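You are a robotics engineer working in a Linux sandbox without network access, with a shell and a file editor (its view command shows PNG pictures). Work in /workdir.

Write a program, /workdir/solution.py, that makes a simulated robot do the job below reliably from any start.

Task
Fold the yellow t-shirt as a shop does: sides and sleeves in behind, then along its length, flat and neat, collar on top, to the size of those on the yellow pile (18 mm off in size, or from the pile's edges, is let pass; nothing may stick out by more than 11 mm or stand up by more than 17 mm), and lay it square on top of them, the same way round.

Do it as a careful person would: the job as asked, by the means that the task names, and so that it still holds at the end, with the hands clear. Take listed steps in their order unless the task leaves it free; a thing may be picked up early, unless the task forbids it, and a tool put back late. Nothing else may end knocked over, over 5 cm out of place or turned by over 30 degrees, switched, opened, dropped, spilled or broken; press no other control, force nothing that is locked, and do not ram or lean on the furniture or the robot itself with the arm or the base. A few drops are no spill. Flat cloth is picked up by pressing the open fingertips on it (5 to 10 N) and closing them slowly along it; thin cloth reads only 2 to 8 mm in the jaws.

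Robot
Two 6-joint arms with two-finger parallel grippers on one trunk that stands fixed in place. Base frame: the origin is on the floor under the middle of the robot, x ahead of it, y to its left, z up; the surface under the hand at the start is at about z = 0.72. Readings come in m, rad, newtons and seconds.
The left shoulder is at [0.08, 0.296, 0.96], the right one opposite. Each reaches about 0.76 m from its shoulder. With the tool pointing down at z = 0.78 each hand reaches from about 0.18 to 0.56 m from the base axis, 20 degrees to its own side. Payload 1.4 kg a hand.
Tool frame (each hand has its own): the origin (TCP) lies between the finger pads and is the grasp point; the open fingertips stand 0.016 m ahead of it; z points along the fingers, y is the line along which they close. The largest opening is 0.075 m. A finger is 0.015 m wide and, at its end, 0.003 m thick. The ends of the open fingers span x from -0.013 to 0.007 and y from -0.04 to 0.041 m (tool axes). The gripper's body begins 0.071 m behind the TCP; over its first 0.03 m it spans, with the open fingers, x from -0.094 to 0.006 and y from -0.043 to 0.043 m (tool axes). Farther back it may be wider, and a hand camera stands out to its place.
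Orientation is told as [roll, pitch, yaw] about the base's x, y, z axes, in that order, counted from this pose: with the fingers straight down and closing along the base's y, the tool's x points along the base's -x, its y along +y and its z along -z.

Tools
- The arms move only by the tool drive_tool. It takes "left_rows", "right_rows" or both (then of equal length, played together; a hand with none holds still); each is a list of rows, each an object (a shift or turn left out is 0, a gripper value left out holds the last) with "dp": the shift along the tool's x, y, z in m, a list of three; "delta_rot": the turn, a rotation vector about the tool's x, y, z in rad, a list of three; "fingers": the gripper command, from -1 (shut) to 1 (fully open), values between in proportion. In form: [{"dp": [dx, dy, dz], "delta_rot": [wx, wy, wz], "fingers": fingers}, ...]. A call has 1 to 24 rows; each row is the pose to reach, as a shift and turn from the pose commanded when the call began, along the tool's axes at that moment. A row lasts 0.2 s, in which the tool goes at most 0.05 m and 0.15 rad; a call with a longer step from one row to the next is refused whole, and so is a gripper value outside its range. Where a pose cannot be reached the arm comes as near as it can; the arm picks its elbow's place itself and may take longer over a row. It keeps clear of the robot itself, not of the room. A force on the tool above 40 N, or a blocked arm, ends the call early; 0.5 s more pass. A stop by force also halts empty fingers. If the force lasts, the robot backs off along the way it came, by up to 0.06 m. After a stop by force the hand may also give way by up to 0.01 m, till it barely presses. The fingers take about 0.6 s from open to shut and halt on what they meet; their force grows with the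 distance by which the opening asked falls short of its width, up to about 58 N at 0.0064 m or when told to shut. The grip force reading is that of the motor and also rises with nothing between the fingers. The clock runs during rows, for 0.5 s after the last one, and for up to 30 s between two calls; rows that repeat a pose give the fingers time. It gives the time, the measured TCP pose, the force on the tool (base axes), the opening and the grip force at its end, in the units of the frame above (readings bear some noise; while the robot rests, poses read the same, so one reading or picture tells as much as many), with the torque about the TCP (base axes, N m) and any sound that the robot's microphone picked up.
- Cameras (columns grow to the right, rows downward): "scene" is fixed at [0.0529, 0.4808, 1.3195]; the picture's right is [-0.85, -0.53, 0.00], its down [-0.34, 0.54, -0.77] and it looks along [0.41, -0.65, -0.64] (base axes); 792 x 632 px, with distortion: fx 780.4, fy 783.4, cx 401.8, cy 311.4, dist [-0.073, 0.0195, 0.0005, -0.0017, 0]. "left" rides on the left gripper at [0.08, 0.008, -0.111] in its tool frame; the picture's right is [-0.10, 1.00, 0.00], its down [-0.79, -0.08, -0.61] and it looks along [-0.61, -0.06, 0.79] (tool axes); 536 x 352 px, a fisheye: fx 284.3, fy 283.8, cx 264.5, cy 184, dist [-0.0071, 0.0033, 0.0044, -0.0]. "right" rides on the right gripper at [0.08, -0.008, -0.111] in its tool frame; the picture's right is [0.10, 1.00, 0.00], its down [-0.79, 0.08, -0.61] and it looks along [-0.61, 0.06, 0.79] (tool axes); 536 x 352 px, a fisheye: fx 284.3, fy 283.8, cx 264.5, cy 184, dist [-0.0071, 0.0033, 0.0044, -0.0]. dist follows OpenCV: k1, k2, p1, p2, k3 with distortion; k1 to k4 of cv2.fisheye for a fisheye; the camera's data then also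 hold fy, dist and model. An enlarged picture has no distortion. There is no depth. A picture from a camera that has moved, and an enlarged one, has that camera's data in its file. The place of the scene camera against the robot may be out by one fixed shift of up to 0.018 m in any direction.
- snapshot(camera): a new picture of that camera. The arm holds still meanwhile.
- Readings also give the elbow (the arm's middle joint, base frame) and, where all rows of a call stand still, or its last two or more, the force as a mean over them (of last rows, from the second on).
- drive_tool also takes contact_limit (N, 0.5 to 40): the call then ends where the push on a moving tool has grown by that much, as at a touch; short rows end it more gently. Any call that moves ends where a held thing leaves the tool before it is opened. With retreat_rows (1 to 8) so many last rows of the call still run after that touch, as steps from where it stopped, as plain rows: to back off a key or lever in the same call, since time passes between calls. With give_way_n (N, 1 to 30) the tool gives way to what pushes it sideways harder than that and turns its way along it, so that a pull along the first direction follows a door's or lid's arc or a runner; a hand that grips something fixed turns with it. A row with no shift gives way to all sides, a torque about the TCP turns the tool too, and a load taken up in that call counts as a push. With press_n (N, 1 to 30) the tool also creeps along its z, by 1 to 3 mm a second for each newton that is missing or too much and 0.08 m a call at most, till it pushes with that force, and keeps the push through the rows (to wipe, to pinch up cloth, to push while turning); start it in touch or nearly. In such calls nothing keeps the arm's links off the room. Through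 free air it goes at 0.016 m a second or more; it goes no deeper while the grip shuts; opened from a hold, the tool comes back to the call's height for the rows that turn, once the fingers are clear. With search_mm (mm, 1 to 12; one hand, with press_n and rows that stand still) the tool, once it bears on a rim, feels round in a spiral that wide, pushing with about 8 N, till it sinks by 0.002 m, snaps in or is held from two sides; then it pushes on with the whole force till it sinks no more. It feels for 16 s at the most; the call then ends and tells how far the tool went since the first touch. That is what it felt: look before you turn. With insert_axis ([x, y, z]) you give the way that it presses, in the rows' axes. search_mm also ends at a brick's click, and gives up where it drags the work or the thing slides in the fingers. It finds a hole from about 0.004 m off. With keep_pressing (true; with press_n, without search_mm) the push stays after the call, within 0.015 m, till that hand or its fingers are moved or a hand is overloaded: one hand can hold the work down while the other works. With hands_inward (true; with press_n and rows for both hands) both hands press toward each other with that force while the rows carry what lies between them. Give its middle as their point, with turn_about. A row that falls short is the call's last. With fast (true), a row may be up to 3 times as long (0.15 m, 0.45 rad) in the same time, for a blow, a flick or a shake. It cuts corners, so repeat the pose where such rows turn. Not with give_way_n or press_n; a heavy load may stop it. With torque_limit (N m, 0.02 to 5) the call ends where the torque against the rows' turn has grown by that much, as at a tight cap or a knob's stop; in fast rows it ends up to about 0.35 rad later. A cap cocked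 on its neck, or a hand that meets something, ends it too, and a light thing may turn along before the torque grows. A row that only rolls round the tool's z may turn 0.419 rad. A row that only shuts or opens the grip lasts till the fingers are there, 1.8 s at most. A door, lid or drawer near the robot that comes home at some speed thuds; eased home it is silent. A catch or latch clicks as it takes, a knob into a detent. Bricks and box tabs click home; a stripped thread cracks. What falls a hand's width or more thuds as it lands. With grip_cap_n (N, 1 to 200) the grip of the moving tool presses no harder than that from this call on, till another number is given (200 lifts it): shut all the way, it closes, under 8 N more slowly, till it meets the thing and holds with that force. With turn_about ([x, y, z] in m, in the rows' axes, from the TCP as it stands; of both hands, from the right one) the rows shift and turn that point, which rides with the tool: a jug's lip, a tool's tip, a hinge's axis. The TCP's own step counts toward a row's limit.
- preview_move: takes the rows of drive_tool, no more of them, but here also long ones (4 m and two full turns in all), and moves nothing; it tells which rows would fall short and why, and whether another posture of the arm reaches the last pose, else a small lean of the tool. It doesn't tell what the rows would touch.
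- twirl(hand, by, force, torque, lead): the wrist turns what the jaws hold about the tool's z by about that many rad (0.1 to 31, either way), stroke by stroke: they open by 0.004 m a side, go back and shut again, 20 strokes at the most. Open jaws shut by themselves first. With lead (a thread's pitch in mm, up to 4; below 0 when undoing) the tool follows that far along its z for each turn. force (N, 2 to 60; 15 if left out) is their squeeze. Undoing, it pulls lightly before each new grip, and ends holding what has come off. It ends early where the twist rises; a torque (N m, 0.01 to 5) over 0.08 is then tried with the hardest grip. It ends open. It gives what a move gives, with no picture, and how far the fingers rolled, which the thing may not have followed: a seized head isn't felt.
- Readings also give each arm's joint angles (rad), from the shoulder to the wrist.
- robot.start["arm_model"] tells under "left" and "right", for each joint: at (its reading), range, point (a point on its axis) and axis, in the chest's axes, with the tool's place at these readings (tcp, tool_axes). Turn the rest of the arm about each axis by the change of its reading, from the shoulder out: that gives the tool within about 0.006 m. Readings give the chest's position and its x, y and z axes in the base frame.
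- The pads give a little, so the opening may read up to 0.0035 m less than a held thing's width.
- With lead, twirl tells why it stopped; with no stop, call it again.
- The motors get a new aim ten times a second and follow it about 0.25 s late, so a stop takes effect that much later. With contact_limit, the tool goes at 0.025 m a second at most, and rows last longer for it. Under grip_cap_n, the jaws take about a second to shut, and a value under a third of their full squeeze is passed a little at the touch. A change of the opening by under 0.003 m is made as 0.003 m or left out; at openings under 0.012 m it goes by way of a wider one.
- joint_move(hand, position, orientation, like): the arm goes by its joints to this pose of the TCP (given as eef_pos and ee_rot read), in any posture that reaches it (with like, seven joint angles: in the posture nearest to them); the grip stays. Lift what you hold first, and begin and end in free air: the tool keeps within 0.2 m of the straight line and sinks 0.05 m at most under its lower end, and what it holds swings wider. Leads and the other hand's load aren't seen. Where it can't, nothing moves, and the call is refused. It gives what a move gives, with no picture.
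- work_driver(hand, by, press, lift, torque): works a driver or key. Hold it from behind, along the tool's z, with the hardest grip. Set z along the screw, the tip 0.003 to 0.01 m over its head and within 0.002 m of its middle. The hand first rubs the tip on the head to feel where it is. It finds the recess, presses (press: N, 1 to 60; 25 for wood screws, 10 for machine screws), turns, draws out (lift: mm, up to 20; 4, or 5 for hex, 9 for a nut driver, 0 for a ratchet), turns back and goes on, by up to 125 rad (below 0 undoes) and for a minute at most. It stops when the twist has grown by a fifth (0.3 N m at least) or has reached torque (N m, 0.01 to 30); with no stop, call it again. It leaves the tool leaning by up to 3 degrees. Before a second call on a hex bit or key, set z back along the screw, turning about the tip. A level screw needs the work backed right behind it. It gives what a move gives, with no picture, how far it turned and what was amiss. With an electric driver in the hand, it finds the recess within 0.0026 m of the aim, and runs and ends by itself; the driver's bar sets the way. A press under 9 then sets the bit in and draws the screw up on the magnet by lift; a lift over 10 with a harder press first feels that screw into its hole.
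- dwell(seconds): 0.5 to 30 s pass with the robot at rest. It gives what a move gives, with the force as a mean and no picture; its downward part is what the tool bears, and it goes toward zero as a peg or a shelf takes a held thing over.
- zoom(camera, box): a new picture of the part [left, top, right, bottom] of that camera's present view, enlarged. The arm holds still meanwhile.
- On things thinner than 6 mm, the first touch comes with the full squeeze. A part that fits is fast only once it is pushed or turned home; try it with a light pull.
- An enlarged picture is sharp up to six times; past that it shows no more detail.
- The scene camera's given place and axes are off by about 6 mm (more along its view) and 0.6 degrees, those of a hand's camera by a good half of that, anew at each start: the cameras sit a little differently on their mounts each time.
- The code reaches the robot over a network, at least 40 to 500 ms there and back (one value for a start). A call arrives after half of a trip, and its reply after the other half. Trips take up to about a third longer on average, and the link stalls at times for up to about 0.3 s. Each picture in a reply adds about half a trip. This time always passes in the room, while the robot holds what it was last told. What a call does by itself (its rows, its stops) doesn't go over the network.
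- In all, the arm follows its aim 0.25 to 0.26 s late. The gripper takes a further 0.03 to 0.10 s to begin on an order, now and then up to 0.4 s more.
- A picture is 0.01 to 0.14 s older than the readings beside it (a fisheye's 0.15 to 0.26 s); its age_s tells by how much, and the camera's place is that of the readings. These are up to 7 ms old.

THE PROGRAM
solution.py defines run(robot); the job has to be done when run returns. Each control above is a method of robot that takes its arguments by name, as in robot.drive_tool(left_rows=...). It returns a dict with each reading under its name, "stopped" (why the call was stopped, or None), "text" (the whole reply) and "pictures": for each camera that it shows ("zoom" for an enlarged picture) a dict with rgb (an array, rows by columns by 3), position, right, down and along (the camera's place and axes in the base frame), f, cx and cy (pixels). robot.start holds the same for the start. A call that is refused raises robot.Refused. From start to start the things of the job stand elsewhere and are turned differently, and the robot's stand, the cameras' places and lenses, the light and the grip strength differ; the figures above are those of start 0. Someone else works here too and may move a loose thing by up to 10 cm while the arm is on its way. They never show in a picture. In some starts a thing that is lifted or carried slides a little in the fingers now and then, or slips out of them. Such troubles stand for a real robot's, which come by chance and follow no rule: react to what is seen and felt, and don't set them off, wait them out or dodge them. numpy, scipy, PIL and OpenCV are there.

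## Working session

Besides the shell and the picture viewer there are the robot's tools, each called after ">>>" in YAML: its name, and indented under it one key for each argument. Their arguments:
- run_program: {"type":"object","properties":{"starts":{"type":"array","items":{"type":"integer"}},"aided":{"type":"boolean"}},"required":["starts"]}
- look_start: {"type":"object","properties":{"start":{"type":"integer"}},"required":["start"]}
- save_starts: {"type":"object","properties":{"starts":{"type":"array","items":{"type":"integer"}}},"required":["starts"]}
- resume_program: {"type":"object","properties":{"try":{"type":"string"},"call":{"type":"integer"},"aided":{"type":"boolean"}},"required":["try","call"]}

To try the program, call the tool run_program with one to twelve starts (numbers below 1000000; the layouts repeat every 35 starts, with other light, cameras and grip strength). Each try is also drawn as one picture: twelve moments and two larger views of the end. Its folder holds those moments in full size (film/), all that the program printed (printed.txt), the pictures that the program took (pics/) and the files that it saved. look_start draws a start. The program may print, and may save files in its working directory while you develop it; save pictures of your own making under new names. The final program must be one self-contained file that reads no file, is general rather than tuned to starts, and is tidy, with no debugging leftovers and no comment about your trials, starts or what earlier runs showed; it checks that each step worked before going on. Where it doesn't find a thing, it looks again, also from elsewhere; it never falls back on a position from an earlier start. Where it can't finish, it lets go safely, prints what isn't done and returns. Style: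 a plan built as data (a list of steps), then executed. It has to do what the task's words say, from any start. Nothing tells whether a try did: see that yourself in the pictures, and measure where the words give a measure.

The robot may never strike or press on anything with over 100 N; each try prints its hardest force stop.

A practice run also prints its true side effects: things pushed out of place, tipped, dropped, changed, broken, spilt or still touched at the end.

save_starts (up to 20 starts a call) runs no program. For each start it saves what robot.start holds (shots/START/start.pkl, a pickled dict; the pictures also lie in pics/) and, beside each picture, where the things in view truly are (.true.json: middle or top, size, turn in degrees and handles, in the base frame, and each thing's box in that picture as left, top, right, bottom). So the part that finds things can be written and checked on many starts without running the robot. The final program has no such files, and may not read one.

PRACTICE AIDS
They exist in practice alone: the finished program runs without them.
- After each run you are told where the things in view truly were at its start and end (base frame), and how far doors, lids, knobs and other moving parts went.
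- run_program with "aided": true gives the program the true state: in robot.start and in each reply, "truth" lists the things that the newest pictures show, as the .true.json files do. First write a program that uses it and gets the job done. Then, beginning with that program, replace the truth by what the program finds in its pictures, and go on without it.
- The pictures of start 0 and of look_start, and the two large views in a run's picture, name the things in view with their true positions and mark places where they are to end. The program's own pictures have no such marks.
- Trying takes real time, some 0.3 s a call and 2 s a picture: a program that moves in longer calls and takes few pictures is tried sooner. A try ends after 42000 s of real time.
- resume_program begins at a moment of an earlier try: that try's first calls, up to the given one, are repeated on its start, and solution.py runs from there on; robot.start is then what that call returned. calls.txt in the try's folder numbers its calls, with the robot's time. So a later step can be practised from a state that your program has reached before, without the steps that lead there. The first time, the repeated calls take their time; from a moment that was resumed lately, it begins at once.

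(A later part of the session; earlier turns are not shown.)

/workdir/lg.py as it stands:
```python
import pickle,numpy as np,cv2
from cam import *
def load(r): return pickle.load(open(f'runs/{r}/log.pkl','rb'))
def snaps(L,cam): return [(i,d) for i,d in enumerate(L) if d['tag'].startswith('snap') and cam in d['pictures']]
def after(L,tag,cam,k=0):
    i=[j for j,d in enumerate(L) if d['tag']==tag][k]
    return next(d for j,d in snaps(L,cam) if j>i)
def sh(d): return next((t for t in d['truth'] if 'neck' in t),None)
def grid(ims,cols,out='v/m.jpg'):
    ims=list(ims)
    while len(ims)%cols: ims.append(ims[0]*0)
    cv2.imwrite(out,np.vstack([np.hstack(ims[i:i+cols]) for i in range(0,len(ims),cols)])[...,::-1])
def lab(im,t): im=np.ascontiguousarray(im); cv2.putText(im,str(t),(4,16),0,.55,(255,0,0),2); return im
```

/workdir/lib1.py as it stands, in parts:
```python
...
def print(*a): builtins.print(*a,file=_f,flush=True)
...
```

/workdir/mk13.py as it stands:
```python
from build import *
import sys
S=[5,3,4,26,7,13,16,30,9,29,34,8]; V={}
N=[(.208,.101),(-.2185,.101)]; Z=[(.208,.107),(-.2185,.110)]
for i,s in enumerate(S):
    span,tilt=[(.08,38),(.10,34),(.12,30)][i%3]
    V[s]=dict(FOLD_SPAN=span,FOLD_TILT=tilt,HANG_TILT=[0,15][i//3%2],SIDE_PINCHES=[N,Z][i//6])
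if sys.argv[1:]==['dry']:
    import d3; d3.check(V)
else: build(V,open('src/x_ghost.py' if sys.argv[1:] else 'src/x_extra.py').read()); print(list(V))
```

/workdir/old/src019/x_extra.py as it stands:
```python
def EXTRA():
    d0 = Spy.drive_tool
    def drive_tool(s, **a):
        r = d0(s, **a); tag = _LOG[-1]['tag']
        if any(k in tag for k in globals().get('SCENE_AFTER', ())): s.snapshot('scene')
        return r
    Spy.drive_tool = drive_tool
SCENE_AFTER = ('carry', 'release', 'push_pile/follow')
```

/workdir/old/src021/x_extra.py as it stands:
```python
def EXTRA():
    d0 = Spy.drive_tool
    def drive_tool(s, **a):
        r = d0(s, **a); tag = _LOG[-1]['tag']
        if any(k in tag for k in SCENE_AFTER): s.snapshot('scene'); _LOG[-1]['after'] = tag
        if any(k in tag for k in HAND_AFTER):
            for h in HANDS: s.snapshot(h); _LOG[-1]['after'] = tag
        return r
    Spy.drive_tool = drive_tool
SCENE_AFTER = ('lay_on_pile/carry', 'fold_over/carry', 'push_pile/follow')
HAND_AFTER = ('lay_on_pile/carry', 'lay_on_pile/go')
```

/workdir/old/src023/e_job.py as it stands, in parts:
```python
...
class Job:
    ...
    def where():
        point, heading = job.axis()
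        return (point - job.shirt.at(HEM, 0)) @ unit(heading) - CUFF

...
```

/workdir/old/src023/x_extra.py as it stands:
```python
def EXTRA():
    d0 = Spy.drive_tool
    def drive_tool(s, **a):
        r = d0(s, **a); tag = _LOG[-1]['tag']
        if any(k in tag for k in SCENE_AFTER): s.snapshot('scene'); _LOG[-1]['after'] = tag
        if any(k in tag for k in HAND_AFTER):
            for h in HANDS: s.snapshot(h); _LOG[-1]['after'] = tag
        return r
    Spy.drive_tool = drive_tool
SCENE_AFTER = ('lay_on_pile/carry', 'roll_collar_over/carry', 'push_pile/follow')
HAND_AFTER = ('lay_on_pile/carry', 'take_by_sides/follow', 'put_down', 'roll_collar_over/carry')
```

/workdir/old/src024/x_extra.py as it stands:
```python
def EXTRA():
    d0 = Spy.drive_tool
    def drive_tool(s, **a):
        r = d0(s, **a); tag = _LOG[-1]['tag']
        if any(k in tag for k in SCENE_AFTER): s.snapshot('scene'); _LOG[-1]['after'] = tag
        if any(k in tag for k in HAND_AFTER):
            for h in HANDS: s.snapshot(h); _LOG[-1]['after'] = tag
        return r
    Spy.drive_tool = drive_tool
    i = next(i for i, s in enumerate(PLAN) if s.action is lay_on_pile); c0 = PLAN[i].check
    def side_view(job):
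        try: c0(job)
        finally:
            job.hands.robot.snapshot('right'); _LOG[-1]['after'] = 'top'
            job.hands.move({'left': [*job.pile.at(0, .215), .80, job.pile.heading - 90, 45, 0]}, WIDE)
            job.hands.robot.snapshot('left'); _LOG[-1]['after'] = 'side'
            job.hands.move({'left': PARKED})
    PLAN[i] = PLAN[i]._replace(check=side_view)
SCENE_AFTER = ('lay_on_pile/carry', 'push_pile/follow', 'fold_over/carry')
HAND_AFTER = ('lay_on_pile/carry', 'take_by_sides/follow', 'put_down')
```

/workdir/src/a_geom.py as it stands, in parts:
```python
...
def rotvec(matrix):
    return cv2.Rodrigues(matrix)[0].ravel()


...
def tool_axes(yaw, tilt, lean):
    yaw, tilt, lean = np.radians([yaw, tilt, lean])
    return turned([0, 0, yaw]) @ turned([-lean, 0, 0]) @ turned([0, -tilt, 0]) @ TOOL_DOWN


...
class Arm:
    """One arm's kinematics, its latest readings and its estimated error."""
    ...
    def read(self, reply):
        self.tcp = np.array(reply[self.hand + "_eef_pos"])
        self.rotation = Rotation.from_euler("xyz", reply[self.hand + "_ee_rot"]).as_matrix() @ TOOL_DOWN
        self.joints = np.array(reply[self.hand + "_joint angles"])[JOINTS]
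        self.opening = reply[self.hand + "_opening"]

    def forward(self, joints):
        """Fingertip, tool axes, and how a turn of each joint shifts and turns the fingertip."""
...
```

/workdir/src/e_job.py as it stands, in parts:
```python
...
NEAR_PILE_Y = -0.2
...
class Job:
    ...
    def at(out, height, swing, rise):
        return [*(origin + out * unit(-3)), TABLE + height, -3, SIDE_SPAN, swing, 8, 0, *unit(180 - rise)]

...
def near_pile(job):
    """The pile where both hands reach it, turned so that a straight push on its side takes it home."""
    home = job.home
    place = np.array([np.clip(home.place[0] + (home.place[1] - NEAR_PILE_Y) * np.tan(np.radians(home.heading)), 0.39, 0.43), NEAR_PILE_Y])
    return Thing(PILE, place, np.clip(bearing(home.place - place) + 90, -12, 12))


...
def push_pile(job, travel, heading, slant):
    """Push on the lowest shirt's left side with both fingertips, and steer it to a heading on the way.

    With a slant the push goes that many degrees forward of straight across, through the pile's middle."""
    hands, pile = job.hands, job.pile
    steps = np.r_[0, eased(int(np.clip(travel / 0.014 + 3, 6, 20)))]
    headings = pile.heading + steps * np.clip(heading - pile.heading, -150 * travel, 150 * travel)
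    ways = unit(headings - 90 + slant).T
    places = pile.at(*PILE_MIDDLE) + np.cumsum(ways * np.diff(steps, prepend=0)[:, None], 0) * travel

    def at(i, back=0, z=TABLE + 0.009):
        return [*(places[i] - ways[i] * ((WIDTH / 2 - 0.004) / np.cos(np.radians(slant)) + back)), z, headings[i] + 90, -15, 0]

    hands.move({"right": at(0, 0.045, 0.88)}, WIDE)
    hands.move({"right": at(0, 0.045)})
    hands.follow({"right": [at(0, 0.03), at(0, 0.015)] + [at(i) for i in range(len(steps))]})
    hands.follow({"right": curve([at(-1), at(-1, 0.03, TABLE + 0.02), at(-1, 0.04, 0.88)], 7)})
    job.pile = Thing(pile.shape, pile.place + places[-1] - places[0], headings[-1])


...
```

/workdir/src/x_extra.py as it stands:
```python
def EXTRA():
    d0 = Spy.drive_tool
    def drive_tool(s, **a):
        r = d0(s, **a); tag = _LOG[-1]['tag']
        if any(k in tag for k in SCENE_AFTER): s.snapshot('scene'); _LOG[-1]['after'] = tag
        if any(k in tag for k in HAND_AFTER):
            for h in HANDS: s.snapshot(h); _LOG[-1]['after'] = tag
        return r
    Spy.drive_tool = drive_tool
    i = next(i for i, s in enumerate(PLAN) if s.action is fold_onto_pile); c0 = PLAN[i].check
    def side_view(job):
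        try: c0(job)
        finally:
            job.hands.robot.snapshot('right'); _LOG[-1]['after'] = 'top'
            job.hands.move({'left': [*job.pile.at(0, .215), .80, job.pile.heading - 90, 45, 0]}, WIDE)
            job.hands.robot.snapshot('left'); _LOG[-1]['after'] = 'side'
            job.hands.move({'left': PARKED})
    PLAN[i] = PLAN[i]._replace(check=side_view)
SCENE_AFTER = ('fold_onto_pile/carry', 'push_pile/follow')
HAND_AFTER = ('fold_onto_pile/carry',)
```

```bash
cd /workdir && python - <<'EOF'
from off import *
S=pickle.load(open('shots/5/start.pkl','rb')); a=Arm('right',S); np.set_printoptions(precision=3)
joints=np.array([0.68,1.09,0.72,1.47,1.77,-0.7]); tip=np.r_[.46,-.07,.80]; rotation=tool_axes(78,-15,0); self=a
weight = np.r_[1, 1, 1, 0.02, 0.02, 0.02]
for _ in range(14):
    now, axes, effect = self.forward(joints)
    miss, effect, free = weight * np.r_[tip - now, rotvec(rotation @ axes.T)], weight[:, None] * effect, np.ones(6, bool)
    for _ in range(3):
        step = np.linalg.solve((effect * free).T @ (effect * free) + 2e-5 * np.eye(6), (effect * free).T @ miss)
        stuck = free & np.where(step < 0, joints <= self.limits[:, 0], joints >= self.limits[:, 1])
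        if not stuck.any(): break
        free &= ~stuck
    print(joints,free*1,step,miss)
    size = np.abs(step).max()
    joints = np.clip(joints + step * min(1, 0.3 / max(size, 1e-9)), *self.limits.T)
EOF
```

```text
[ 0.68  1.09  0.72  1.47  1.77 -0.7 ] [1 1 0 0 1 1] [ 0.042  0.104  0.     0.     0.041 -0.584] [ 0.018  0.004 -0.042 -0.     0.001 -0.001]
[ 0.702  1.144  0.72   1.466  1.791 -1.   ] [1 1 0 0 1 1] [-0.003  0.041  0.     0.    -0.012 -0.277] [ 0.012  0.002 -0.021  0.    -0.001 -0.007]
[ 0.698  1.185  0.72   1.466  1.779 -1.277] [1 1 0 0 1 1] [-0.014 -0.008  0.     0.    -0.031 -0.025] [ 0.006  0.003 -0.001  0.    -0.003 -0.012]
[ 0.684  1.177  0.72   1.466  1.748 -1.301] [1 1 0 0 1 1] [-0.006 -0.003  0.     0.    -0.017 -0.007] [ 0.005  0.003 -0.002 -0.    -0.003 -0.012]
[ 0.677  1.174  0.72   1.466  1.731 -1.308] [1 1 0 0 1 1] [-0.004 -0.002  0.     0.    -0.01  -0.004] [ 0.005  0.003 -0.002 -0.001 -0.004 -0.012]
[ 0.674  1.173  0.72   1.466  1.721 -1.312] [1 1 0 0 1 1] [-0.002 -0.001  0.     0.    -0.005 -0.002] [ 0.005  0.003 -0.002 -0.001 -0.004 -0.012]
[ 0.672  1.172  0.72   1.466  1.716 -1.314] [1 1 0 0 1 1] [-0.001 -0.     0.     0.    -0.003 -0.001] [ 0.005  0.003 -0.002 -0.001 -0.004 -0.012]
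[ 0.67   1.171  0.72   1.466  1.713 -1.315] [1 1 0 0 1 1] [-0.001 -0.     0.     0.    -0.002 -0.001] [ 0.005  0.003 -0.002 -0.001 -0.004 -0.012]
[ 0.67   1.171  0.72   1.466  1.711 -1.316] [1 1 0 0 1 1] [-0.    -0.     0.     0.    -0.001 -0.   ] [ 0.005  0.003 -0.002 -0.001 -0.004 -0.012]
[ 0.669  1.171  0.72   1.466  1.71  -1.316] [1 1 0 0 1 1] [-0.    -0.     0.     0.    -0.001 -0.   ] [ 0.005  0.003 -0.002 -0.001 -0.004 -0.012]
[ 0.669  1.171  0.72   1.466  1.709 -1.316] [1 1 0 0 1 1] [-0. -0.  0.  0. -0. -0.] [ 0.005  0.003 -0.002 -0.001 -0.004 -0.012]
[ 0.669  1.171  0.72   1.466  1.709 -1.317] [1 1 0 0 1 1] [-0. -0.  0.  0. -0. -0.] [ 0.005  0.003 -0.002 -0.001 -0.004 -0.012]
[ 0.669  1.171  0.72   1.466  1.709 -1.317] [1 1 0 0 1 1] [-0. -0.  0.  0. -0. -0.] [ 0.005  0.003 -0.002 -0.001 -0.004 -0.012]
[ 0.669  1.171  0.72   1.466  1.709 -1.317] [1 1 0 0 1 1] [-0. -0.  0.  0. -0. -0.] [ 0.005  0.003 -0.002 -0.001 -0.004 -0.012]
```

```bash
cd /workdir && python - <<'EOF'
s=open('src/a_geom.py').read()
s=s.replace('''            for _ in range(3):
                step = np.linalg.solve''','''            for _ in range(6):
                step = np.linalg.solve''').replace("                free &= ~stuck\n","                free[stuck.argmax()] = False\n")
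open('src/a_geom.py','w').write(s)
s=open('src/e_job.py').read()
s=s.replace('0.39, 0.43), NEAR_PILE_Y','0.38, 0.42), NEAR_PILE_Y').replace('at(0, 0.045, 0.88)','at(0, 0.04, 0.87)').replace('at(0, 0.045)','at(0, 0.04)').replace('[at(0, 0.03), at(0, 0.015)]','[at(0, 0.028), at(0, 0.014)]')
open('src/e_job.py','w').write(s)
EOF
python mk13.py dry | grep -v turn_shirt; python mk13.py ghost
```

```text
5 5 clock 154 cpu 3.8 []
     ORI right return_pile/push_pile/move/follow/<genexpr>/_aims 13 [ 4.4e-01 -7.0e-02  8.7e-01  7.8e+01 -1.5e+01  0.0e+00]
3 3 clock 177 cpu 3.9 []
     ORI right fetch_pile/slide/move/follow/<genexpr>/_aims 17 [ 0.43 -0.55  0.96  2.    0.    0.  ]
     ORI right return_pile/find_pile/find/move/follow/<genexpr>/_aims 12 [ 0.43 -0.56  0.99  8.98  0.    0.  ]
4 4 clock 154 cpu 2.6 []
     ORI right return_pile/push_pile/move/follow/<genexpr>/_aims 17 [ 4.3e-01 -7.0e-02  8.7e-01  7.8e+01 -1.5e+01  0.0e+00]
26 26 clock 137 cpu 2.5 []
     ORI right side_is_in_reach/find_shirt/find/move/follow/<genexpr>/_aims 10 [ 0.5  -0.03  0.8  13.16  0.    0.  ]
     ORI right fold_onto_pile/carry/carry/follow/<genexpr>/_aims 10 [  0.43  -0.24   0.9  102.    53.    33.  ]
     ORI right fold_onto_pile/carry/carry/follow/<genexpr>/_aims 10 [  0.43  -0.24   0.9  102.    52.68  32.66]
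7 7 clock 136 cpu 3.0 []
     ORI right side_is_in_reach/find_shirt/find/move/follow/<genexpr>/_aims 9 [ 0.5  -0.03  0.8  13.16  0.    0.  ]
     ORI right return_pile/push_pile/move/follow/<genexpr>/_aims 13 [ 4.3e-01 -6.0e-02  8.7e-01  8.4e+01 -1.5e+01  0.0e+00]
13 13 clock 158 cpu 2.6 []
16 16 clock 136 cpu 3.8 []
     ORI right return_pile/push_pile/move/follow/<genexpr>/_aims 14 [ 4.3e-01 -7.0e-02  8.7e-01  7.8e+01 -1.5e+01  0.0e+00]
30 30 clock 155 cpu 3.2 []
     ORI left fold_onto_pile/carry/carry/follow/<genexpr>/_aims 10 [  0.56  -0.17   1.07 -95.59  34.   -45.  ]
     ORI left fold_onto_pile/carry/carry/follow/<genexpr>/_aims 10 [  0.56  -0.17   1.06 -95.59  34.   -44.69]
     ORI right return_pile/push_pile/move/follow/<genexpr>/_aims 9 [ 4.400e-01 -6.000e-02  8.700e-01  8.441e+01 -1.500e+01  0.000e+00]
9 9 clock 176 cpu 4.2 []
     ORI right return_pile/find_pile/find/move/follow/<genexpr>/_aims 9 [ 0.4  -0.55  0.99 10.    0.    0.  ]
29 29 clock 176 cpu 3.9 []
     ORI right return_pile/find_pile/find/move/follow/<genexpr>/_aims 9 [ 0.4  -0.55  0.99 10.    0.    0.  ]
34 34 clock 136 cpu 2.9 []
     ORI right return_pile/push_pile/move/follow/<genexpr>/_aims 11 [ 4.4e-01 -7.0e-02  8.7e-01  7.8e+01 -1.5e+01  0.0e+00]
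8 8 clock 153 cpu 3.4 []
[5, 3, 4, 26, 7, 13, 16, 30, 9, 29, 34, 8]
```

>>> run_program:
  starts: [5,3,4,26,30,16]
  aided: true

```text
start 5: the program ran to its end; ended at 157 s after 89 calls; force stops 0; side effects: none; picture: runs/026_start5/film.png
truly, at the start (base frame, m): yellow t-shirt middle [0.42, -0.006, 0.722], its own corners (two of the hem, then the upper outer ends) [[0.163, 0.18, 0.722], [0.158, -0.185, 0.723], [0.543, -0.282, 0.723], [0.551, 0.266, 0.723]], the middle of its top edge [0.644, -0.01, 0.722], 100% lying open; folded yellow t-shirt middle [0.328, -0.399, 0.772], turned -76.0 degrees; folded yellow t-shirt middle [0.34, -0.393, 0.751], turned -75.0 degrees; folded yellow t-shirt middle [0.333, -0.389, 0.73], turned -78.0 degrees; red tape gun middle [0.364, 0.464, 0.749], turned 10.0 degrees
truly, at the end (base frame, m): yellow t-shirt middle [0.42, -0.006, 0.722], its own corners (two of the hem, then the upper outer ends) [[0.163, 0.18, 0.722], [0.158, -0.185, 0.723], [0.543, -0.282, 0.723], [0.551, 0.266, 0.723]], the middle of its top edge [0.644, -0.01, 0.722], 100% lying open; folded yellow t-shirt middle [0.328, -0.399, 0.772], turned -76.0 degrees; folded yellow t-shirt middle [0.34, -0.393, 0.751], turned -75.0 degrees; folded yellow t-shirt middle [0.333, -0.389, 0.73], turned -78.0 degrees; red tape gun middle [0.364, 0.464, 0.749], turned 10.0 degrees

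start 3: the program ran to its end; ended at 174 s after 97 calls; force stops 0; side effects: none; picture: runs/026_start3/film.png
truly, at the start (base frame, m): yellow t-shirt middle [0.506, -0.073, 0.722], its own corners (two of the hem, then the upper outer ends) [[0.275, 0.144, 0.722], [0.223, -0.217, 0.723], [0.593, -0.363, 0.723], [0.67, 0.18, 0.723]], the middle of its top edge [0.728, -0.105, 0.722], 100% lying open; folded yellow t-shirt middle [0.475, -0.548, 0.772], turned -88.0 degrees; folded yellow t-shirt middle [0.488, -0.547, 0.751], turned -87.0 degrees; folded yellow t-shirt middle [0.479, -0.544, 0.73], turned -90.0 degrees; red tape gun middle [0.414, 0.364, 0.749], turned 10.0 degrees
truly, at the end (base frame, m): yellow t-shirt middle [0.506, -0.073, 0.722], its own corners (two of the hem, then the upper outer ends) [[0.275, 0.144, 0.722], [0.223, -0.217, 0.723], [0.593, -0.363, 0.723], [0.67, 0.18, 0.723]], the middle of its top edge [0.728, -0.105, 0.722], 100% lying open; folded yellow t-shirt middle [0.475, -0.548, 0.772], turned -88.0 degrees; red tape gun middle [0.414, 0.364, 0.749], turned 10.0 degrees; folded yellow t-shirt middle [0.479, -0.544, 0.73], turned -90.0 degrees; brown carton right bottom flap middle [0.308, 0.595, 0.724], turned to -0.0 degrees (shut 90.0, open 0.0); brown carton right wall middle [0.39, 0.595, 0.724], turned to 2.0 degrees (shut 90.0, open 0.0); brown carton back bottom flap middle [0.304, 0.63, 0.731], turned to 0.0 degrees (shut 90.0, open 0.0); brown carton back wall middle [0.39, 0.63, 0.731], turned to 178.0 degrees (shut 90.0, open 0.0); brown carton right top flap middle [0.473, 0.595, 0.724], turned to -0.0 degrees (shut 90.0, open 0.0); brown carton back top flap middle [0.477, 0.63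, 0.731], turned to 0.0 degrees (shut 90.0, open 0.0)
truly, parts that move: brown carton right wall turns from 90 (shut) to 0 (open) degrees: 2 at the start, 2 to 2 on the way, 2 at the end; brown carton right bottom flap turns from 90 (shut) to 0 (open) degrees: -0 at the start, -0 to -0 on the way, -0 at the end; brown carton right top flap turns from 90 (shut) to 0 (open) degrees: -0 at the start, -0 to -0 on the way, -0 at the end; brown carton back bottom flap turns from 90 (shut) to 0 (open) degrees: 0 at the start, 0 to 0 on the way, 0 at the end; brown carton back wall turns from 90 (shut) to 0 (open) degrees: 178 at the start, 178 to 178 on the way, 178 at the end; brown carton back top flap turns from 90 (shut) to 0 (open) degrees: 0 at the start, 0 to 0 on the way, 0 at the end

start 4: the program ran to its end; ended at 152 s after 89 calls; force stops 0; side effects: none; picture: runs/026_start4/film.png
truly, at the start (base frame, m): yellow t-shirt middle [0.434, 0.064, 0.722], its own corners (two of the hem, then the upper outer ends) [[0.173, 0.245, 0.722], [0.175, -0.12, 0.723], [0.562, -0.21, 0.723], [0.559, 0.339, 0.723]], the middle of its top edge [0.658, 0.065, 0.722], 100% lying open; folded yellow t-shirt middle [0.31, -0.403, 0.772], turned -90.0 degrees; red tape gun middle [0.364, 0.464, 0.749], turned 10.0 degrees; folded yellow t-shirt middle [0.321, -0.404, 0.751], turned -89.0 degrees; folded yellow t-shirt middle [0.313, -0.4, 0.73], turned -92.0 degrees
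truly, at the end (base frame, m): yellow t-shirt middle [0.434, 0.064, 0.722], its own corners (two of the hem, then the upper outer ends) [[0.173, 0.245, 0.722], [0.175, -0.12, 0.723], [0.562, -0.21, 0.723], [0.559, 0.339, 0.723]], the middle of its top edge [0.658, 0.065, 0.722], 100% lying open; folded yellow t-shirt middle [0.31, -0.403, 0.772], turned -90.0 degrees; folded yellow t-shirt middle [0.321, -0.404, 0.751], turned -89.0 degrees; folded yellow t-shirt middle [0.313, -0.4, 0.73], turned -92.0 degrees; red tape gun middle [0.364, 0.464, 0.749], turned 10.0 degrees
truly, parts that move: brown carton right top flap turns from 90 (shut) to 0 (open) degrees: -0 at the start, -0 to -0 on the way, -0 at the end

start 26: the program ran to its end; ended at 162 s after 81 calls; force stops 0; side effects: none; picture: runs/026_start26/film.png
truly, at the start (base frame, m): yellow t-shirt middle [0.481, 0.152, 0.722], its own corners (two of the hem, then the upper outer ends) [[0.219, 0.331, 0.722], [0.224, -0.034, 0.723], [0.612, -0.12, 0.723], [0.604, 0.428, 0.723]], the middle of its top edge [0.705, 0.155, 0.722], 100% lying open; folded yellow t-shirt middle [0.483, -0.343, 0.772], turned -86.0 degrees; folded yellow t-shirt middle [0.496, -0.34, 0.751], turned -85.0 degrees; folded yellow t-shirt middle [0.489, -0.337, 0.73], turned -88.0 degrees; red tape gun middle [0.414, 0.564, 0.749], turned 10.0 degrees
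truly, at the end (base frame, m): yellow t-shirt middle [0.481, 0.152, 0.722], its own corners (two of the hem, then the upper outer ends) [[0.219, 0.331, 0.722], [0.224, -0.034, 0.723], [0.612, -0.12, 0.723], [0.604, 0.428, 0.723]], the middle of its top edge [0.705, 0.155, 0.722], 100% lying open; folded yellow t-shirt middle [0.483, -0.343, 0.772], turned -86.0 degrees; folded yellow t-shirt middle [0.496, -0.34, 0.751], turned -85.0 degrees; folded yellow t-shirt middle [0.489, -0.337, 0.73], turned -88.0 degrees; red tape gun middle [0.414, 0.564, 0.749], turned 10.0 degrees

start 30: the program ran to its end; ended at 163 s after 89 calls; force stops 0; side effects: none; picture: runs/026_start30/film.png
truly, at the start (base frame, m): yellow t-shirt middle [0.475, -0.042, 0.722], its own corners (two of the hem, then the upper outer ends) [[0.227, 0.157, 0.722], [0.204, -0.207, 0.723], [0.584, -0.324, 0.723], [0.619, 0.224, 0.723]], the middle of its top edge [0.699, -0.056, 0.722], 100% lying open; folded yellow t-shirt middle [0.396, -0.445, 0.772], turned -106.0 degrees; folded yellow t-shirt middle [0.404, -0.456, 0.751], turned -105.0 degrees; folded yellow t-shirt middle [0.4, -0.447, 0.73], turned -107.0 degrees
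truly, at the end (base frame, m): yellow t-shirt middle [0.475, -0.042, 0.722], its own corners (two of the hem, then the upper outer ends) [[0.227, 0.157, 0.722], [0.204, -0.207, 0.723], [0.584, -0.324, 0.723], [0.619, 0.224, 0.723]], the middle of its top edge [0.699, -0.056, 0.722], 100% lying open; folded yellow t-shirt middle [0.396, -0.445, 0.772], turned -106.0 degrees; folded yellow t-shirt middle [0.404, -0.456, 0.751], turned -105.0 degrees; folded yellow t-shirt middle [0.4, -0.447, 0.73], turned -107.0 degrees; red tape gun middle [0.414, 0.414, 0.749], turned 10.0 degrees; brown carton right bottom flap middle [0.308, 0.645, 0.724], turned to -0.0 degrees (shut 90.0, open 0.0); brown carton right wall middle [0.39, 0.645, 0.724], turned to 2.0 degrees (shut 90.0, open 0.0)
truly, parts that move: brown carton right top flap turns from 90 (shut) to 0 (open) degrees: -0 at the start, -0 to -0 on the way, -0 at the end; brown carton right wall turns from 90 (shut) to 0 (open) degrees: 2 at the start, 2 to 2 on the way, 2 at the end; brown carton right bottom flap turns from 90 (shut) to 0 (open) degrees: -0 at the start, -0 to -0 on the way, -0 at the end; brown carton back wall turns from 90 (shut) to 0 (open) degrees: 178 at the start, 178 to 178 on the way, 178 at the end; brown carton back bottom flap turns from 90 (shut) to 0 (open) degrees: 0 at the start, 0 to 0 on the way, 0 at the end

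start 16: the program ran to its end; ended at 134 s after 81 calls; force stops 0; side effects: none; picture: runs/026_start16/film.png
truly, at the start (base frame, m): yellow t-shirt middle [0.458, 0.095, 0.722], its own corners (two of the hem, then the upper outer ends) [[0.199, 0.278, 0.722], [0.198, -0.087, 0.723], [0.584, -0.18, 0.722], [0.585, 0.369, 0.723]], the middle of its top edge [0.682, 0.095, 0.722], 100% lying open; folded yellow t-shirt middle [0.355, -0.312, 0.772], turned -74.0 degrees; folded yellow t-shirt middle [0.367, -0.307, 0.751], turned -73.0 degrees; folded yellow t-shirt middle [0.36, -0.302, 0.73], turned -75.0 degrees; red tape gun middle [0.364, 0.564, 0.749], turned 10.0 degrees
truly, at the end (base frame, m): yellow t-shirt middle [0.458, 0.095, 0.722], its own corners (two of the hem, then the upper outer ends) [[0.199, 0.278, 0.722], [0.198, -0.087, 0.723], [0.584, -0.18, 0.722], [0.585, 0.369, 0.723]], the middle of its top edge [0.682, 0.095, 0.722], 100% lying open; folded yellow t-shirt middle [0.347, -0.336, 0.772], turned -75.0 degrees; folded yellow t-shirt middle [0.36, -0.328, 0.751], turned -74.0 degrees; folded yellow t-shirt middle [0.353, -0.322, 0.73], turned -77.0 degrees; red tape gun middle [0.364, 0.564, 0.749], turned 10.0 degrees
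```

```bash
cd /workdir; for r in runs/026_*; do echo $r; head -1 $r/log.txt; grep -E "PREV|>>|TROUBLE" $r/log.txt | grep -v "every row is in reach" | cut -c1-330 | head -12; done; grep -A2 fold_onto runs/026_start26/log.txt | grep -v PREV | cut -c1-150 | head -50
```

```text
runs/026_start16
VAR {'FOLD_SPAN': 0.08, 'FOLD_TILT': 38, 'HANG_TILT': 0, 'SIDE_PINCHES': [(0.208, 0.107), (-0.2185, 0.11)]}
runs/026_start26
VAR {'FOLD_SPAN': 0.08, 'FOLD_TILT': 38, 'HANG_TILT': 15, 'SIDE_PINCHES': [(0.208, 0.101), (-0.2185, 0.101)]}
runs/026_start3
VAR {'FOLD_SPAN': 0.1, 'FOLD_TILT': 34, 'HANG_TILT': 0, 'SIDE_PINCHES': [(0.208, 0.101), (-0.2185, 0.101)]}
runs/026_start30
VAR {'FOLD_SPAN': 0.1, 'FOLD_TILT': 34, 'HANG_TILT': 0, 'SIDE_PINCHES': [(0.208, 0.107), (-0.2185, 0.11)]}
runs/026_start4
VAR {'FOLD_SPAN': 0.12, 'FOLD_TILT': 30, 'HANG_TILT': 0, 'SIDE_PINCHES': [(0.208, 0.101), (-0.2185, 0.101)]}
runs/026_start5
VAR {'FOLD_SPAN': 0.08, 'FOLD_TILT': 38, 'HANG_TILT': 0, 'SIDE_PINCHES': [(0.208, 0.101), (-0.2185, 0.101)]}
35 fold_onto_pile/move/follow/follow 21 t=106.8 real=316 
      l [ 0.3811 -0.1259  0.9077] off [ 2.1  1.  -0.3] F [-4.5, 6.5, -1.9] 0.0498
      r [ 0.4148 -0.2932  0.91  ] off [0.5 0.  2. ] F [-1.5, 0.6, -1.1] 0.05
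36 fold_onto_pile/move/follow/follow 14 t=110.5 real=325 
      l [0.4322 0.1996 0.8626] off [ 0.7 -0.9 -0.4] F [0.5, 0.5, -0.2] 0.0498
      r [0.4226 0.03   0.8647] off [ 0.  -0.8  1.7] F [-3.1, -2.9, -0.4] 0.05
37 fold_onto_pile/move/follow/follow 6 t=113.1 real=331 
      l [0.4293 0.1561 0.7733] off [0.2 0.5 0.3] F [-4.2, -1.2, 0.6] 0.0498
      r [0.4252 0.0752 0.7734] off [ 0.3 -0.5  0.4] F [3.8, 4.0, -0.9] 0.05
38 fold_onto_pile/pinch/<lambda>/move/follow/follow 4 t=115.3 real=337 
      l [0.4288 0.1552 0.7579] off [-0.3 -0.4  0.9] F [-1.8, 0.2, 0.7] 0.0048
      r [0.4242 0.0763 0.7575] off [-0.7  0.6  0.5] F [0.1, -0.4, 0.7] 0.0042
39 fold_onto_pile/carry/carry/follow/follow 4 t=117.5 real=341 
      l [0.4292 0.1563 0.8008] off [ 0.1  0.6 -2.2] F [2.4, -0.7, -1.1] 0.0048
      r [0.425  0.075  0.8006] off [ 0.1 -0.7 -2.4] F [2.1, 3.3, -1.7] 0.0042
40 fold_onto_pile/carry/carry/follow/follow 19 t=122.8 real=352 
      l [ 0.5451 -0.1375  1.0719] off [-2.6 -0.4  3.9] F [5.3, -3.8, 1.9] 0.0048
      r [ 0.5648 -0.2161  1.0679] off [ 0.4 -0.8 -0.1] F [-4.9, 3.4, -4.1] 0.0042
  ORI right fold_onto_pile/carry/carry/follow/follow/<genexpr>/_aims 9 [  0.43  -0.24   0.9  102.    53.    33.  ]
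41 fold_onto_pile/carry/carry/follow/follow 10 t=125.7 real=359 
      l [ 0.4158 -0.1642  0.9017] off [ 0.2  1.  -1.3] F [2.2, -4.2, -2.0] 0.0048
      r [ 0.4314 -0.2414  0.9022] off [-0.9  2.  -0.8] F [1.6, -1.3, 0.2] 0.0042
  ORI right fold_onto_pile/carry/carry/follow/_aims 9 [  0.43  -0.24   0.9  102.    52.68  32.66]
  ORI right fold_onto_pile/carry/carry/follow/follow/<genexpr>/_aims 9 [  0.43  -0.24   0.9  102.    52.68  32.66]
42 fold_onto_pile/carry/carry/follow/follow 10 t=129.1 real=366 
      l [ 0.3085 -0.1898  0.7961] off [ 0.4 -1.8  2.1] F [0.0, 0.0, 1.1] 0.0048
      r [ 0.3262 -0.2671  0.8099] off [ 1.5 -0.8 -0.1] F [0.6, -0.9, -0.5] 0.0042
43 fold_onto_pile/release/follow/follow 5 t=131.5 real=371 
      l [ 0.2963 -0.1926  0.8577] off [-0.4 -0.4 -3.5] F [0.7, 1.0, -2.5] 0.0399
      r [ 0.3131 -0.2691  0.8745] off [-1.3  0.5 -0.4] F [0.0, 0.3, -2.4] 0.0403
44 fold_onto_pile/move/follow/follow 20 t=136.6 real=379 
      l [0.3171 0.3007 0.9616] off [-2.9  0.7  1.6] F [-1.1, -0.8, -1.3] 0.075
      r [ 0.385  -0.2686  0.9806] off [1.5 0.5 0.6] F [-2.1, 0.0, -1.5] 0.075
```

```bash
cd /workdir && python mk13.py && mkdir -p old/src027 && cp src/* old/src027/
```

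```text
[5, 3, 4, 26, 7, 13, 16, 30, 9, 29, 34, 8]
```

>>> run_program:
  starts: [5,3,4,26,7,13,16,30,9,29,34,8]
  aided: true

```text
start 5: the program ran to its end; ended at 168 s after 99 calls; force stops 0; side effects: ht pile was pushed out of place; picture: runs/027_start5/film.png
truly, at the start (base frame, m): yellow t-shirt middle [0.42, -0.006, 0.722], its own corners (two of the hem, then the upper outer ends) [[0.163, 0.18, 0.722], [0.158, -0.185, 0.723], [0.543, -0.282, 0.723], [0.551, 0.266, 0.723]], the middle of its top edge [0.644, -0.01, 0.722], 100% lying open; folded yellow t-shirt middle [0.328, -0.399, 0.772], turned -76.0 degrees; folded yellow t-shirt middle [0.34, -0.393, 0.751], turned -75.0 degrees; folded yellow t-shirt middle [0.333, -0.389, 0.73], turned -78.0 degrees; red tape gun middle [0.364, 0.464, 0.749], turned 10.0 degrees
truly, at the end (base frame, m): yellow t-shirt middle [0.348, -0.331, 0.795], its own corners (two of the hem, then the upper outer ends) [[0.455, -0.311, 0.786], [0.406, -0.418, 0.785], [0.445, -0.365, 0.783], [0.403, -0.379, 0.801]], the middle of its top edge [0.458, -0.369, 0.768], 29% lying open; folded yellow t-shirt middle [0.341, -0.315, 0.772], turned -107.0 degrees; folded yellow t-shirt middle [0.349, -0.324, 0.751], turned -106.0 degrees; folded yellow t-shirt middle [0.342, -0.321, 0.73], turned -108.0 degrees; red tape gun middle [0.364, 0.464, 0.749], turned 10.0 degrees
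Not done: push the pile back to its place (the right hand does not get where it should).

start 3: the program ran to its end; ended at 204 s after 119 calls; force stops 0; side effects: none; picture: runs/027_start3/film.png
truly, at the start (base frame, m): yellow t-shirt middle [0.506, -0.073, 0.722], its own corners (two of the hem, then the upper outer ends) [[0.275, 0.144, 0.722], [0.223, -0.217, 0.723], [0.593, -0.363, 0.723], [0.67, 0.18, 0.723]], the middle of its top edge [0.728, -0.105, 0.722], 100% lying open; folded yellow t-shirt middle [0.475, -0.548, 0.772], turned -88.0 degrees; folded yellow t-shirt middle [0.488, -0.547, 0.751], turned -87.0 degrees; folded yellow t-shirt middle [0.479, -0.544, 0.73], turned -90.0 degrees; red tape gun middle [0.414, 0.364, 0.749], turned 10.0 degrees
truly, at the end (base frame, m): yellow t-shirt middle [0.477, -0.558, 0.795], its own corners (two of the hem, then the upper outer ends) [[0.55, -0.497, 0.795], [0.599, -0.612, 0.789], [0.567, -0.552, 0.789], [0.536, -0.563, 0.8]], the middle of its top edge [0.594, -0.524, 0.779], 31% lying open; folded yellow t-shirt middle [0.476, -0.561, 0.772], turned -80.0 degrees; folded yellow t-shirt middle [0.489, -0.556, 0.751], turned -79.0 degrees; red tape gun middle [0.414, 0.364, 0.749], turned 10.0 degrees; folded yellow t-shirt middle [0.484, -0.553, 0.73], turned -82.0 degrees; brown carton back top flap middle [0.477, 0.63, 0.731], turned to 0.0 degrees (shut 90.0, open 0.0)
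truly, parts that move: brown carton right wall turns from 90 (shut) to 0 (open) degrees: 2 at the start, 2 to 2 on the way, 2 at the end; brown carton right bottom flap turns from 90 (shut) to 0 (open) degrees: -0 at the start, -0 to -0 on the way, -0 at the end; brown carton right top flap turns from 90 (shut) to 0 (open) degrees: -0 at the start, -0 to -0 on the way, -0 at the end; brown carton back bottom flap turns from 90 (shut) to 0 (open) degrees: 0 at the start, 0 to 0 on the way, 0 at the end; brown carton back wall turns from 90 (shut) to 0 (open) degrees: 178 at the start, 178 to 178 on the way, 178 at the end; brown carton back top flap turns from 90 (shut) to 0 (open) degrees: 0 at the start, 0 to 0 on the way, 0 at the end

start 4: the program ran to its end; ended at 180 s after 111 calls; force stops 0; side effects: none; picture: runs/027_start4/film.png
truly, at the start (base frame, m): yellow t-shirt middle [0.434, 0.064, 0.722], its own corners (two of the hem, then the upper outer ends) [[0.173, 0.245, 0.722], [0.175, -0.12, 0.723], [0.562, -0.21, 0.723], [0.559, 0.339, 0.723]], the middle of its top edge [0.658, 0.065, 0.722], 100% lying open; folded yellow t-shirt middle [0.31, -0.403, 0.772], turned -90.0 degrees; red tape gun middle [0.364, 0.464, 0.749], turned 10.0 degrees; folded yellow t-shirt middle [0.321, -0.404, 0.751], turned -89.0 degrees; folded yellow t-shirt middle [0.313, -0.4, 0.73], turned -92.0 degrees
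truly, at the end (base frame, m): yellow t-shirt middle [0.313, -0.415, 0.793], its own corners (two of the hem, then the upper outer ends) [[0.424, -0.36, 0.785], [0.373, -0.535, 0.787], [0.396, -0.451, 0.784], [0.399, -0.437, 0.791]], the middle of its top edge [0.431, -0.453, 0.772], 32% lying open; folded yellow t-shirt middle [0.309, -0.414, 0.772], turned -107.0 degrees; folded yellow t-shirt middle [0.317, -0.424, 0.751], turned -107.0 degrees; folded yellow t-shirt middle [0.313, -0.415, 0.73], turned -110.0 degrees; red tape gun middle [0.364, 0.464, 0.749], turned 10.0 degrees
truly, parts that move: brown carton right top flap turns from 90 (shut) to 0 (open) degrees: -0 at the start, -0 to -0 on the way, -0 at the end

start 26: the program ran to its end; ended at 206 s after 103 calls; force stops 0; side effects: none; picture: runs/027_start26/film.png
truly, at the start (base frame, m): yellow t-shirt middle [0.481, 0.152, 0.722], its own corners (two of the hem, then the upper outer ends) [[0.219, 0.331, 0.722], [0.224, -0.034, 0.723], [0.612, -0.12, 0.723], [0.604, 0.428, 0.723]], the middle of its top edge [0.705, 0.155, 0.722], 100% lying open; folded yellow t-shirt middle [0.483, -0.343, 0.772], turned -86.0 degrees; folded yellow t-shirt middle [0.496, -0.34, 0.751], turned -85.0 degrees; folded yellow t-shirt middle [0.489, -0.337, 0.73], turned -88.0 degrees; red tape gun middle [0.414, 0.564, 0.749], turned 10.0 degrees
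truly, at the end (base frame, m): yellow t-shirt middle [0.479, -0.36, 0.795], its own corners (two of the hem, then the upper outer ends) [[0.582, -0.313, 0.786], [0.588, -0.389, 0.785], [0.538, -0.35, 0.791], [0.551, -0.391, 0.805]], the middle of its top edge [0.596, -0.37, 0.778], 28% lying open; folded yellow t-shirt middle [0.466, -0.356, 0.772], turned -88.0 degrees; folded yellow t-shirt middle [0.48, -0.355, 0.751], turned -87.0 degrees; folded yellow t-shirt middle [0.472, -0.353, 0.73], turned -89.0 degrees; red tape gun middle [0.414, 0.564, 0.749], turned 10.0 degrees
truly, parts that move: brown carton right top flap turns from 90 (shut) to 0 (open) degrees: -0 at the start, -0 to -0 on the way, -0 at the end

start 7: the program ran to its end; ended at 161 s after 103 calls; force stops 0; side effects: none; picture: runs/027_start7/film.png
truly, at the start (base frame, m): yellow t-shirt middle [0.52, 0.118, 0.722], its own corners (two of the hem, then the upper outer ends) [[0.272, 0.316, 0.722], [0.25, -0.048, 0.723], [0.63, -0.163, 0.722], [0.663, 0.385, 0.723]], the middle of its top edge [0.744, 0.105, 0.722], 100% lying open; folded yellow t-shirt middle [0.405, -0.291, 0.772], turned -96.0 degrees; folded yellow t-shirt middle [0.414, -0.297, 0.751], turned -95.0 degrees; folded yellow t-shirt middle [0.408, -0.293, 0.73], turned -98.0 degrees; red tape gun middle [0.414, 0.564, 0.749], turned 10.0 degrees
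truly, at the end (base frame, m): yellow t-shirt middle [0.391, -0.297, 0.796], its own corners (two of the hem, then the upper outer ends) [[0.483, -0.322, 0.791], [0.474, -0.319, 0.796], [0.46, -0.272, 0.797], [0.452, -0.349, 0.809]], the middle of its top edge [0.503, -0.344, 0.779], 28% lying open; folded yellow t-shirt middle [0.389, -0.297, 0.772], turned -106.0 degrees; folded yellow t-shirt middle [0.397, -0.307, 0.751], turned -105.0 degrees; folded yellow t-shirt middle [0.393, -0.299, 0.73], turned -108.0 degrees; red tape gun middle [0.414, 0.564, 0.749], turned 10.0 degrees

start 13: the program ran to its end; ended at 183 s after 111 calls; force stops 0; side effects: none; picture: runs/027_start13/film.png
truly, at the start (base frame, m): yellow t-shirt middle [0.471, -0.071, 0.722], its own corners (two of the hem, then the upper outer ends) [[0.222, 0.126, 0.722], [0.202, -0.239, 0.723], [0.583, -0.352, 0.723], [0.612, 0.196, 0.723]], the middle of its top edge [0.695, -0.083, 0.722], 100% lying open; folded yellow t-shirt middle [0.343, -0.514, 0.772], turned -76.0 degrees; folded yellow t-shirt middle [0.355, -0.508, 0.751], turned -75.0 degrees; folded yellow t-shirt middle [0.348, -0.504, 0.73], turned -77.0 degrees; red tape gun middle [0.364, 0.364, 0.749], turned 10.0 degrees
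truly, at the end (base frame, m): yellow t-shirt middle [0.332, -0.53, 0.797], its own corners (two of the hem, then the upper outer ends) [[0.398, -0.515, 0.799], [0.435, -0.571, 0.787], [0.379, -0.487, 0.802], [0.399, -0.565, 0.807]], the middle of its top edge [0.456, -0.546, 0.781], 28% lying open; folded yellow t-shirt middle [0.333, -0.526, 0.772], turned -89.0 degrees; red tape gun middle [0.364, 0.364, 0.749], turned 10.0 degrees; folded yellow t-shirt middle [0.346, -0.527, 0.751], turned -88.0 degrees; folded yellow t-shirt middle [0.339, -0.525, 0.73], turned -90.0 degrees; brown carton back top flap middle [0.427, 0.63, 0.731], turned to 0.0 degrees (shut 90.0, open 0.0)
truly, parts that move: brown carton right bottom flap turns from 90 (shut) to 0 (open) degrees: -0 at the start, -0 to -0 on the way, -0 at the end; brown carton right wall turns from 90 (shut) to 0 (open) degrees: 2 at the start, 2 to 2 on the way, 2 at the end; brown carton right top flap turns from 90 (shut) to 0 (open) degrees: -0 at the start, -0 to -0 on the way, -0 at the end; brown carton back wall turns from 90 (shut) to 0 (open) degrees: 178 at the start, 178 to 178 on the way, 178 at the end; brown carton back bottom flap turns from 90 (shut) to 0 (open) degrees: 0 at the start, 0 to 0 on the way, 0 at the end; brown carton back top flap turns from 90 (shut) to 0 (open) degrees: 0 at the start, 0 to 0 on the way, 0 at the end

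start 16: the program ran to its end; ended at 156 s after 99 calls; force stops 0; side effects: ht tee is still touched; picture: runs/027_start16/film.png
truly, at the start (base frame, m): yellow t-shirt middle [0.458, 0.095, 0.722], its own corners (two of the hem, then the upper outer ends) [[0.199, 0.278, 0.722], [0.198, -0.087, 0.723], [0.584, -0.18, 0.722], [0.585, 0.369, 0.723]], the middle of its top edge [0.682, 0.095, 0.722], 100% lying open; folded yellow t-shirt middle [0.355, -0.312, 0.772], turned -74.0 degrees; folded yellow t-shirt middle [0.367, -0.307, 0.751], turned -73.0 degrees; folded yellow t-shirt middle [0.36, -0.302, 0.73], turned -75.0 degrees; red tape gun middle [0.364, 0.564, 0.749], turned 10.0 degrees
truly, at the end (base frame, m): yellow t-shirt middle [0.352, -0.316, 0.795], its own corners (two of the hem, then the upper outer ends) [[0.467, -0.267, 0.793], [0.424, -0.372, 0.792], [0.408, -0.315, 0.797], [0.435, -0.322, 0.796]], the middle of its top edge [0.472, -0.363, 0.778], 31% lying open; folded yellow t-shirt middle [0.351, -0.317, 0.772], turned -96.0 degrees; folded yellow t-shirt middle [0.359, -0.321, 0.751], turned -95.0 degrees; folded yellow t-shirt middle [0.355, -0.32, 0.73], turned -98.0 degrees; red tape gun middle [0.364, 0.564, 0.749], turned 10.0 degrees
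Not done: push the pile back to its place (the right hand does not get where it should).

start 30: the program ran to its end; ended at 197 s after 111 calls; force stops 0; side effects: none; picture: runs/027_start30/film.png
truly, at the start (base frame, m): yellow t-shirt middle [0.475, -0.042, 0.722], its own corners (two of the hem, then the upper outer ends) [[0.227, 0.157, 0.722], [0.204, -0.207, 0.723], [0.584, -0.324, 0.723], [0.619, 0.224, 0.723]], the middle of its top edge [0.699, -0.056, 0.722], 100% lying open; folded yellow t-shirt middle [0.396, -0.445, 0.772], turned -106.0 degrees; folded yellow t-shirt middle [0.404, -0.456, 0.751], turned -105.0 degrees; folded yellow t-shirt middle [0.4, -0.447, 0.73], turned -107.0 degrees
truly, at the end (base frame, m): yellow t-shirt middle [0.388, -0.45, 0.793], its own corners (two of the hem, then the upper outer ends) [[0.495, -0.377, 0.789], [0.468, -0.496, 0.793], [0.465, -0.482, 0.802], [0.469, -0.452, 0.795]], the middle of its top edge [0.513, -0.473, 0.775], 32% lying open; folded yellow t-shirt middle [0.39, -0.455, 0.772], turned -97.0 degrees; folded yellow t-shirt middle [0.399, -0.463, 0.751], turned -96.0 degrees; folded yellow t-shirt middle [0.393, -0.459, 0.73], turned -99.0 degrees; red tape gun middle [0.414, 0.414, 0.749], turned 10.0 degrees
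truly, parts that move: brown carton right top flap turns from 90 (shut) to 0 (open) degrees: -0 at the start, -0 to -0 on the way, -0 at the end; brown carton right wall turns from 90 (shut) to 0 (open) degrees: 2 at the start, 2 to 2 on the way, 2 at the end; brown carton right bottom flap turns from 90 (shut) to 0 (open) degrees: -0 at the start, -0 to -0 on the way, -0 at the end; brown carton back wall turns from 90 (shut) to 0 (open) degrees: 178 at the start, 178 to 178 on the way, 178 at the end

start 9: the program ran to its end; ended at 177 s after 112 calls; force stops 0; side effects: ht pile was pushed out of place; picture: runs/027_start9/film.png
truly, at the start (base frame, m): yellow t-shirt middle [0.504, 0.095, 0.722], its own corners (two of the hem, then the upper outer ends) [[0.235, 0.264, 0.722], [0.255, -0.101, 0.723], [0.645, -0.172, 0.722], [0.616, 0.376, 0.722]], the middle of its top edge [0.728, 0.108, 0.722], 100% lying open; red tape gun middle [0.414, 0.514, 0.749], turned 10.0 degrees
truly, at the end (base frame, m): yellow t-shirt middle [0.455, -0.413, 0.794], its own corners (two of the hem, then the upper outer ends) [[0.56, -0.328, 0.788], [0.551, -0.46, 0.788], [0.513, -0.411, 0.79], [0.527, -0.4, 0.805]], the middle of its top edge [0.58, -0.426, 0.777], 31% lying open; folded yellow t-shirt middle [0.454, -0.408, 0.772], turned -88.0 degrees; folded yellow t-shirt middle [0.468, -0.407, 0.751], turned -87.0 degrees; folded yellow t-shirt middle [0.459, -0.404, 0.73], turned -90.0 degrees; red tape gun middle [0.414, 0.514, 0.749], turned 10.0 degrees
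truly, parts that move: brown carton right top flap turns from 90 (shut) to 0 (open) degrees: -0 at the start, -0 to -0 on the way, -0 at the end; brown carton right wall turns from 90 (shut) to 0 (open) degrees: 2 at the start, 2 to 2 on the way, 2 at the end
Not done: push the pile back to its place (the pile is not back in its place).

start 29: the program ran to its end; ended at 203 s after 126 calls; force stops 0; side effects: none; picture: runs/027_start29/film.png
truly, at the start (base frame, m): yellow t-shirt middle [0.428, 0.082, 0.722], its own corners (two of the hem, then the upper outer ends) [[0.158, 0.249, 0.722], [0.18, -0.115, 0.723], [0.571, -0.184, 0.723], [0.538, 0.364, 0.723]], the middle of its top edge [0.652, 0.096, 0.722], 100% lying open; red tape gun middle [0.364, 0.514, 0.749], turned 10.0 degrees
truly, at the end (base frame, m): yellow t-shirt middle [0.458, -0.405, 0.794], its own corners (two of the hem, then the upper outer ends) [[0.505, -0.315, 0.789], [0.54, -0.447, 0.789], [0.591, -0.463, 0.734], [0.524, -0.379, 0.783]], the middle of its top edge [0.579, -0.367, 0.769], 34% lying open; folded yellow t-shirt middle [0.454, -0.404, 0.772], turned -80.0 degrees; folded yellow t-shirt middle [0.467, -0.399, 0.751], turned -79.0 degrees; folded yellow t-shirt middle [0.461, -0.395, 0.73], turned -82.0 degrees; red tape gun middle [0.364, 0.514, 0.749], turned 10.0 degrees

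start 34: the program ran to its end; ended at 168 s after 103 calls; force stops 0; side effects: none; picture: runs/027_start34/film.png
truly, at the start (base frame, m): yellow t-shirt middle [0.439, 0.097, 0.722], its own corners (two of the hem, then the upper outer ends) [[0.173, 0.27, 0.722], [0.187, -0.095, 0.723], [0.576, -0.172, 0.723], [0.555, 0.376, 0.723]], the middle of its top edge [0.663, 0.106, 0.722], 100% lying open; folded yellow t-shirt middle [0.316, -0.333, 0.772], turned -96.0 degrees; red tape gun middle [0.364, 0.514, 0.749], turned 10.0 degrees; folded yellow t-shirt middle [0.324, -0.34, 0.751], turned -95.0 degrees; folded yellow t-shirt middle [0.319, -0.336, 0.73], turned -98.0 degrees
truly, at the end (base frame, m): yellow t-shirt middle [0.316, -0.339, 0.796], its own corners (two of the hem, then the upper outer ends) [[0.423, -0.326, 0.792], [0.391, -0.411, 0.791], [0.378, -0.366, 0.796], [0.376, -0.363, 0.809]], the middle of its top edge [0.439, -0.383, 0.78], 32% lying open; folded yellow t-shirt middle [0.322, -0.342, 0.772], turned -112.0 degrees; folded yellow t-shirt middle [0.329, -0.348, 0.751], turned -111.0 degrees; folded yellow t-shirt middle [0.326, -0.339, 0.73], turned -114.0 degrees; red tape gun middle [0.364, 0.514, 0.749], turned 10.0 degrees
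truly, parts that move: brown carton right top flap turns from 90 (shut) to 0 (open) degrees: -0 at the start, -0 to -0 on the way, -0 at the end; brown carton right wall turns from 90 (shut) to 0 (open) degrees: 2 at the start, 2 to 2 on the way, 2 at the end

start 8: the program ran to its end; ended at 178 s after 111 calls; force stops 0; side effects: none; picture: runs/027_start8/film.png
truly, at the start (base frame, m): yellow t-shirt middle [0.539, 0.093, 0.722], its own corners (two of the hem, then the upper outer ends) [[0.281, 0.278, 0.722], [0.277, -0.087, 0.723], [0.663, -0.183, 0.723], [0.669, 0.366, 0.723]], the middle of its top edge [0.763, 0.09, 0.722], 100% lying open; folded yellow t-shirt middle [0.352, -0.369, 0.772], turned -87.0 degrees; folded yellow t-shirt middle [0.365, -0.366, 0.751], turned -86.0 degrees; folded yellow t-shirt middle [0.358, -0.363, 0.73], turned -88.0 degrees; red tape gun middle [0.414, 0.514, 0.749], turned 10.0 degrees
truly, at the end (base frame, m): yellow t-shirt middle [0.337, -0.375, 0.793], its own corners (two of the hem, then the upper outer ends) [[0.446, -0.343, 0.788], [0.422, -0.429, 0.787], [0.411, -0.398, 0.794], [0.395, -0.399, 0.8]], the middle of its top edge [0.462, -0.4, 0.775], 33% lying open; folded yellow t-shirt middle [0.337, -0.378, 0.772], turned -102.0 degrees; folded yellow t-shirt middle [0.345, -0.391, 0.751], turned -101.0 degrees; folded yellow t-shirt middle [0.341, -0.384, 0.73], turned -104.0 degrees; red tape gun middle [0.414, 0.514, 0.749], turned 10.0 degrees
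truly, parts that move: brown carton right top flap turns from 90 (shut) to 0 (open) degrees: -0 at the start, -0 to -0 on the way, -0 at the end
```

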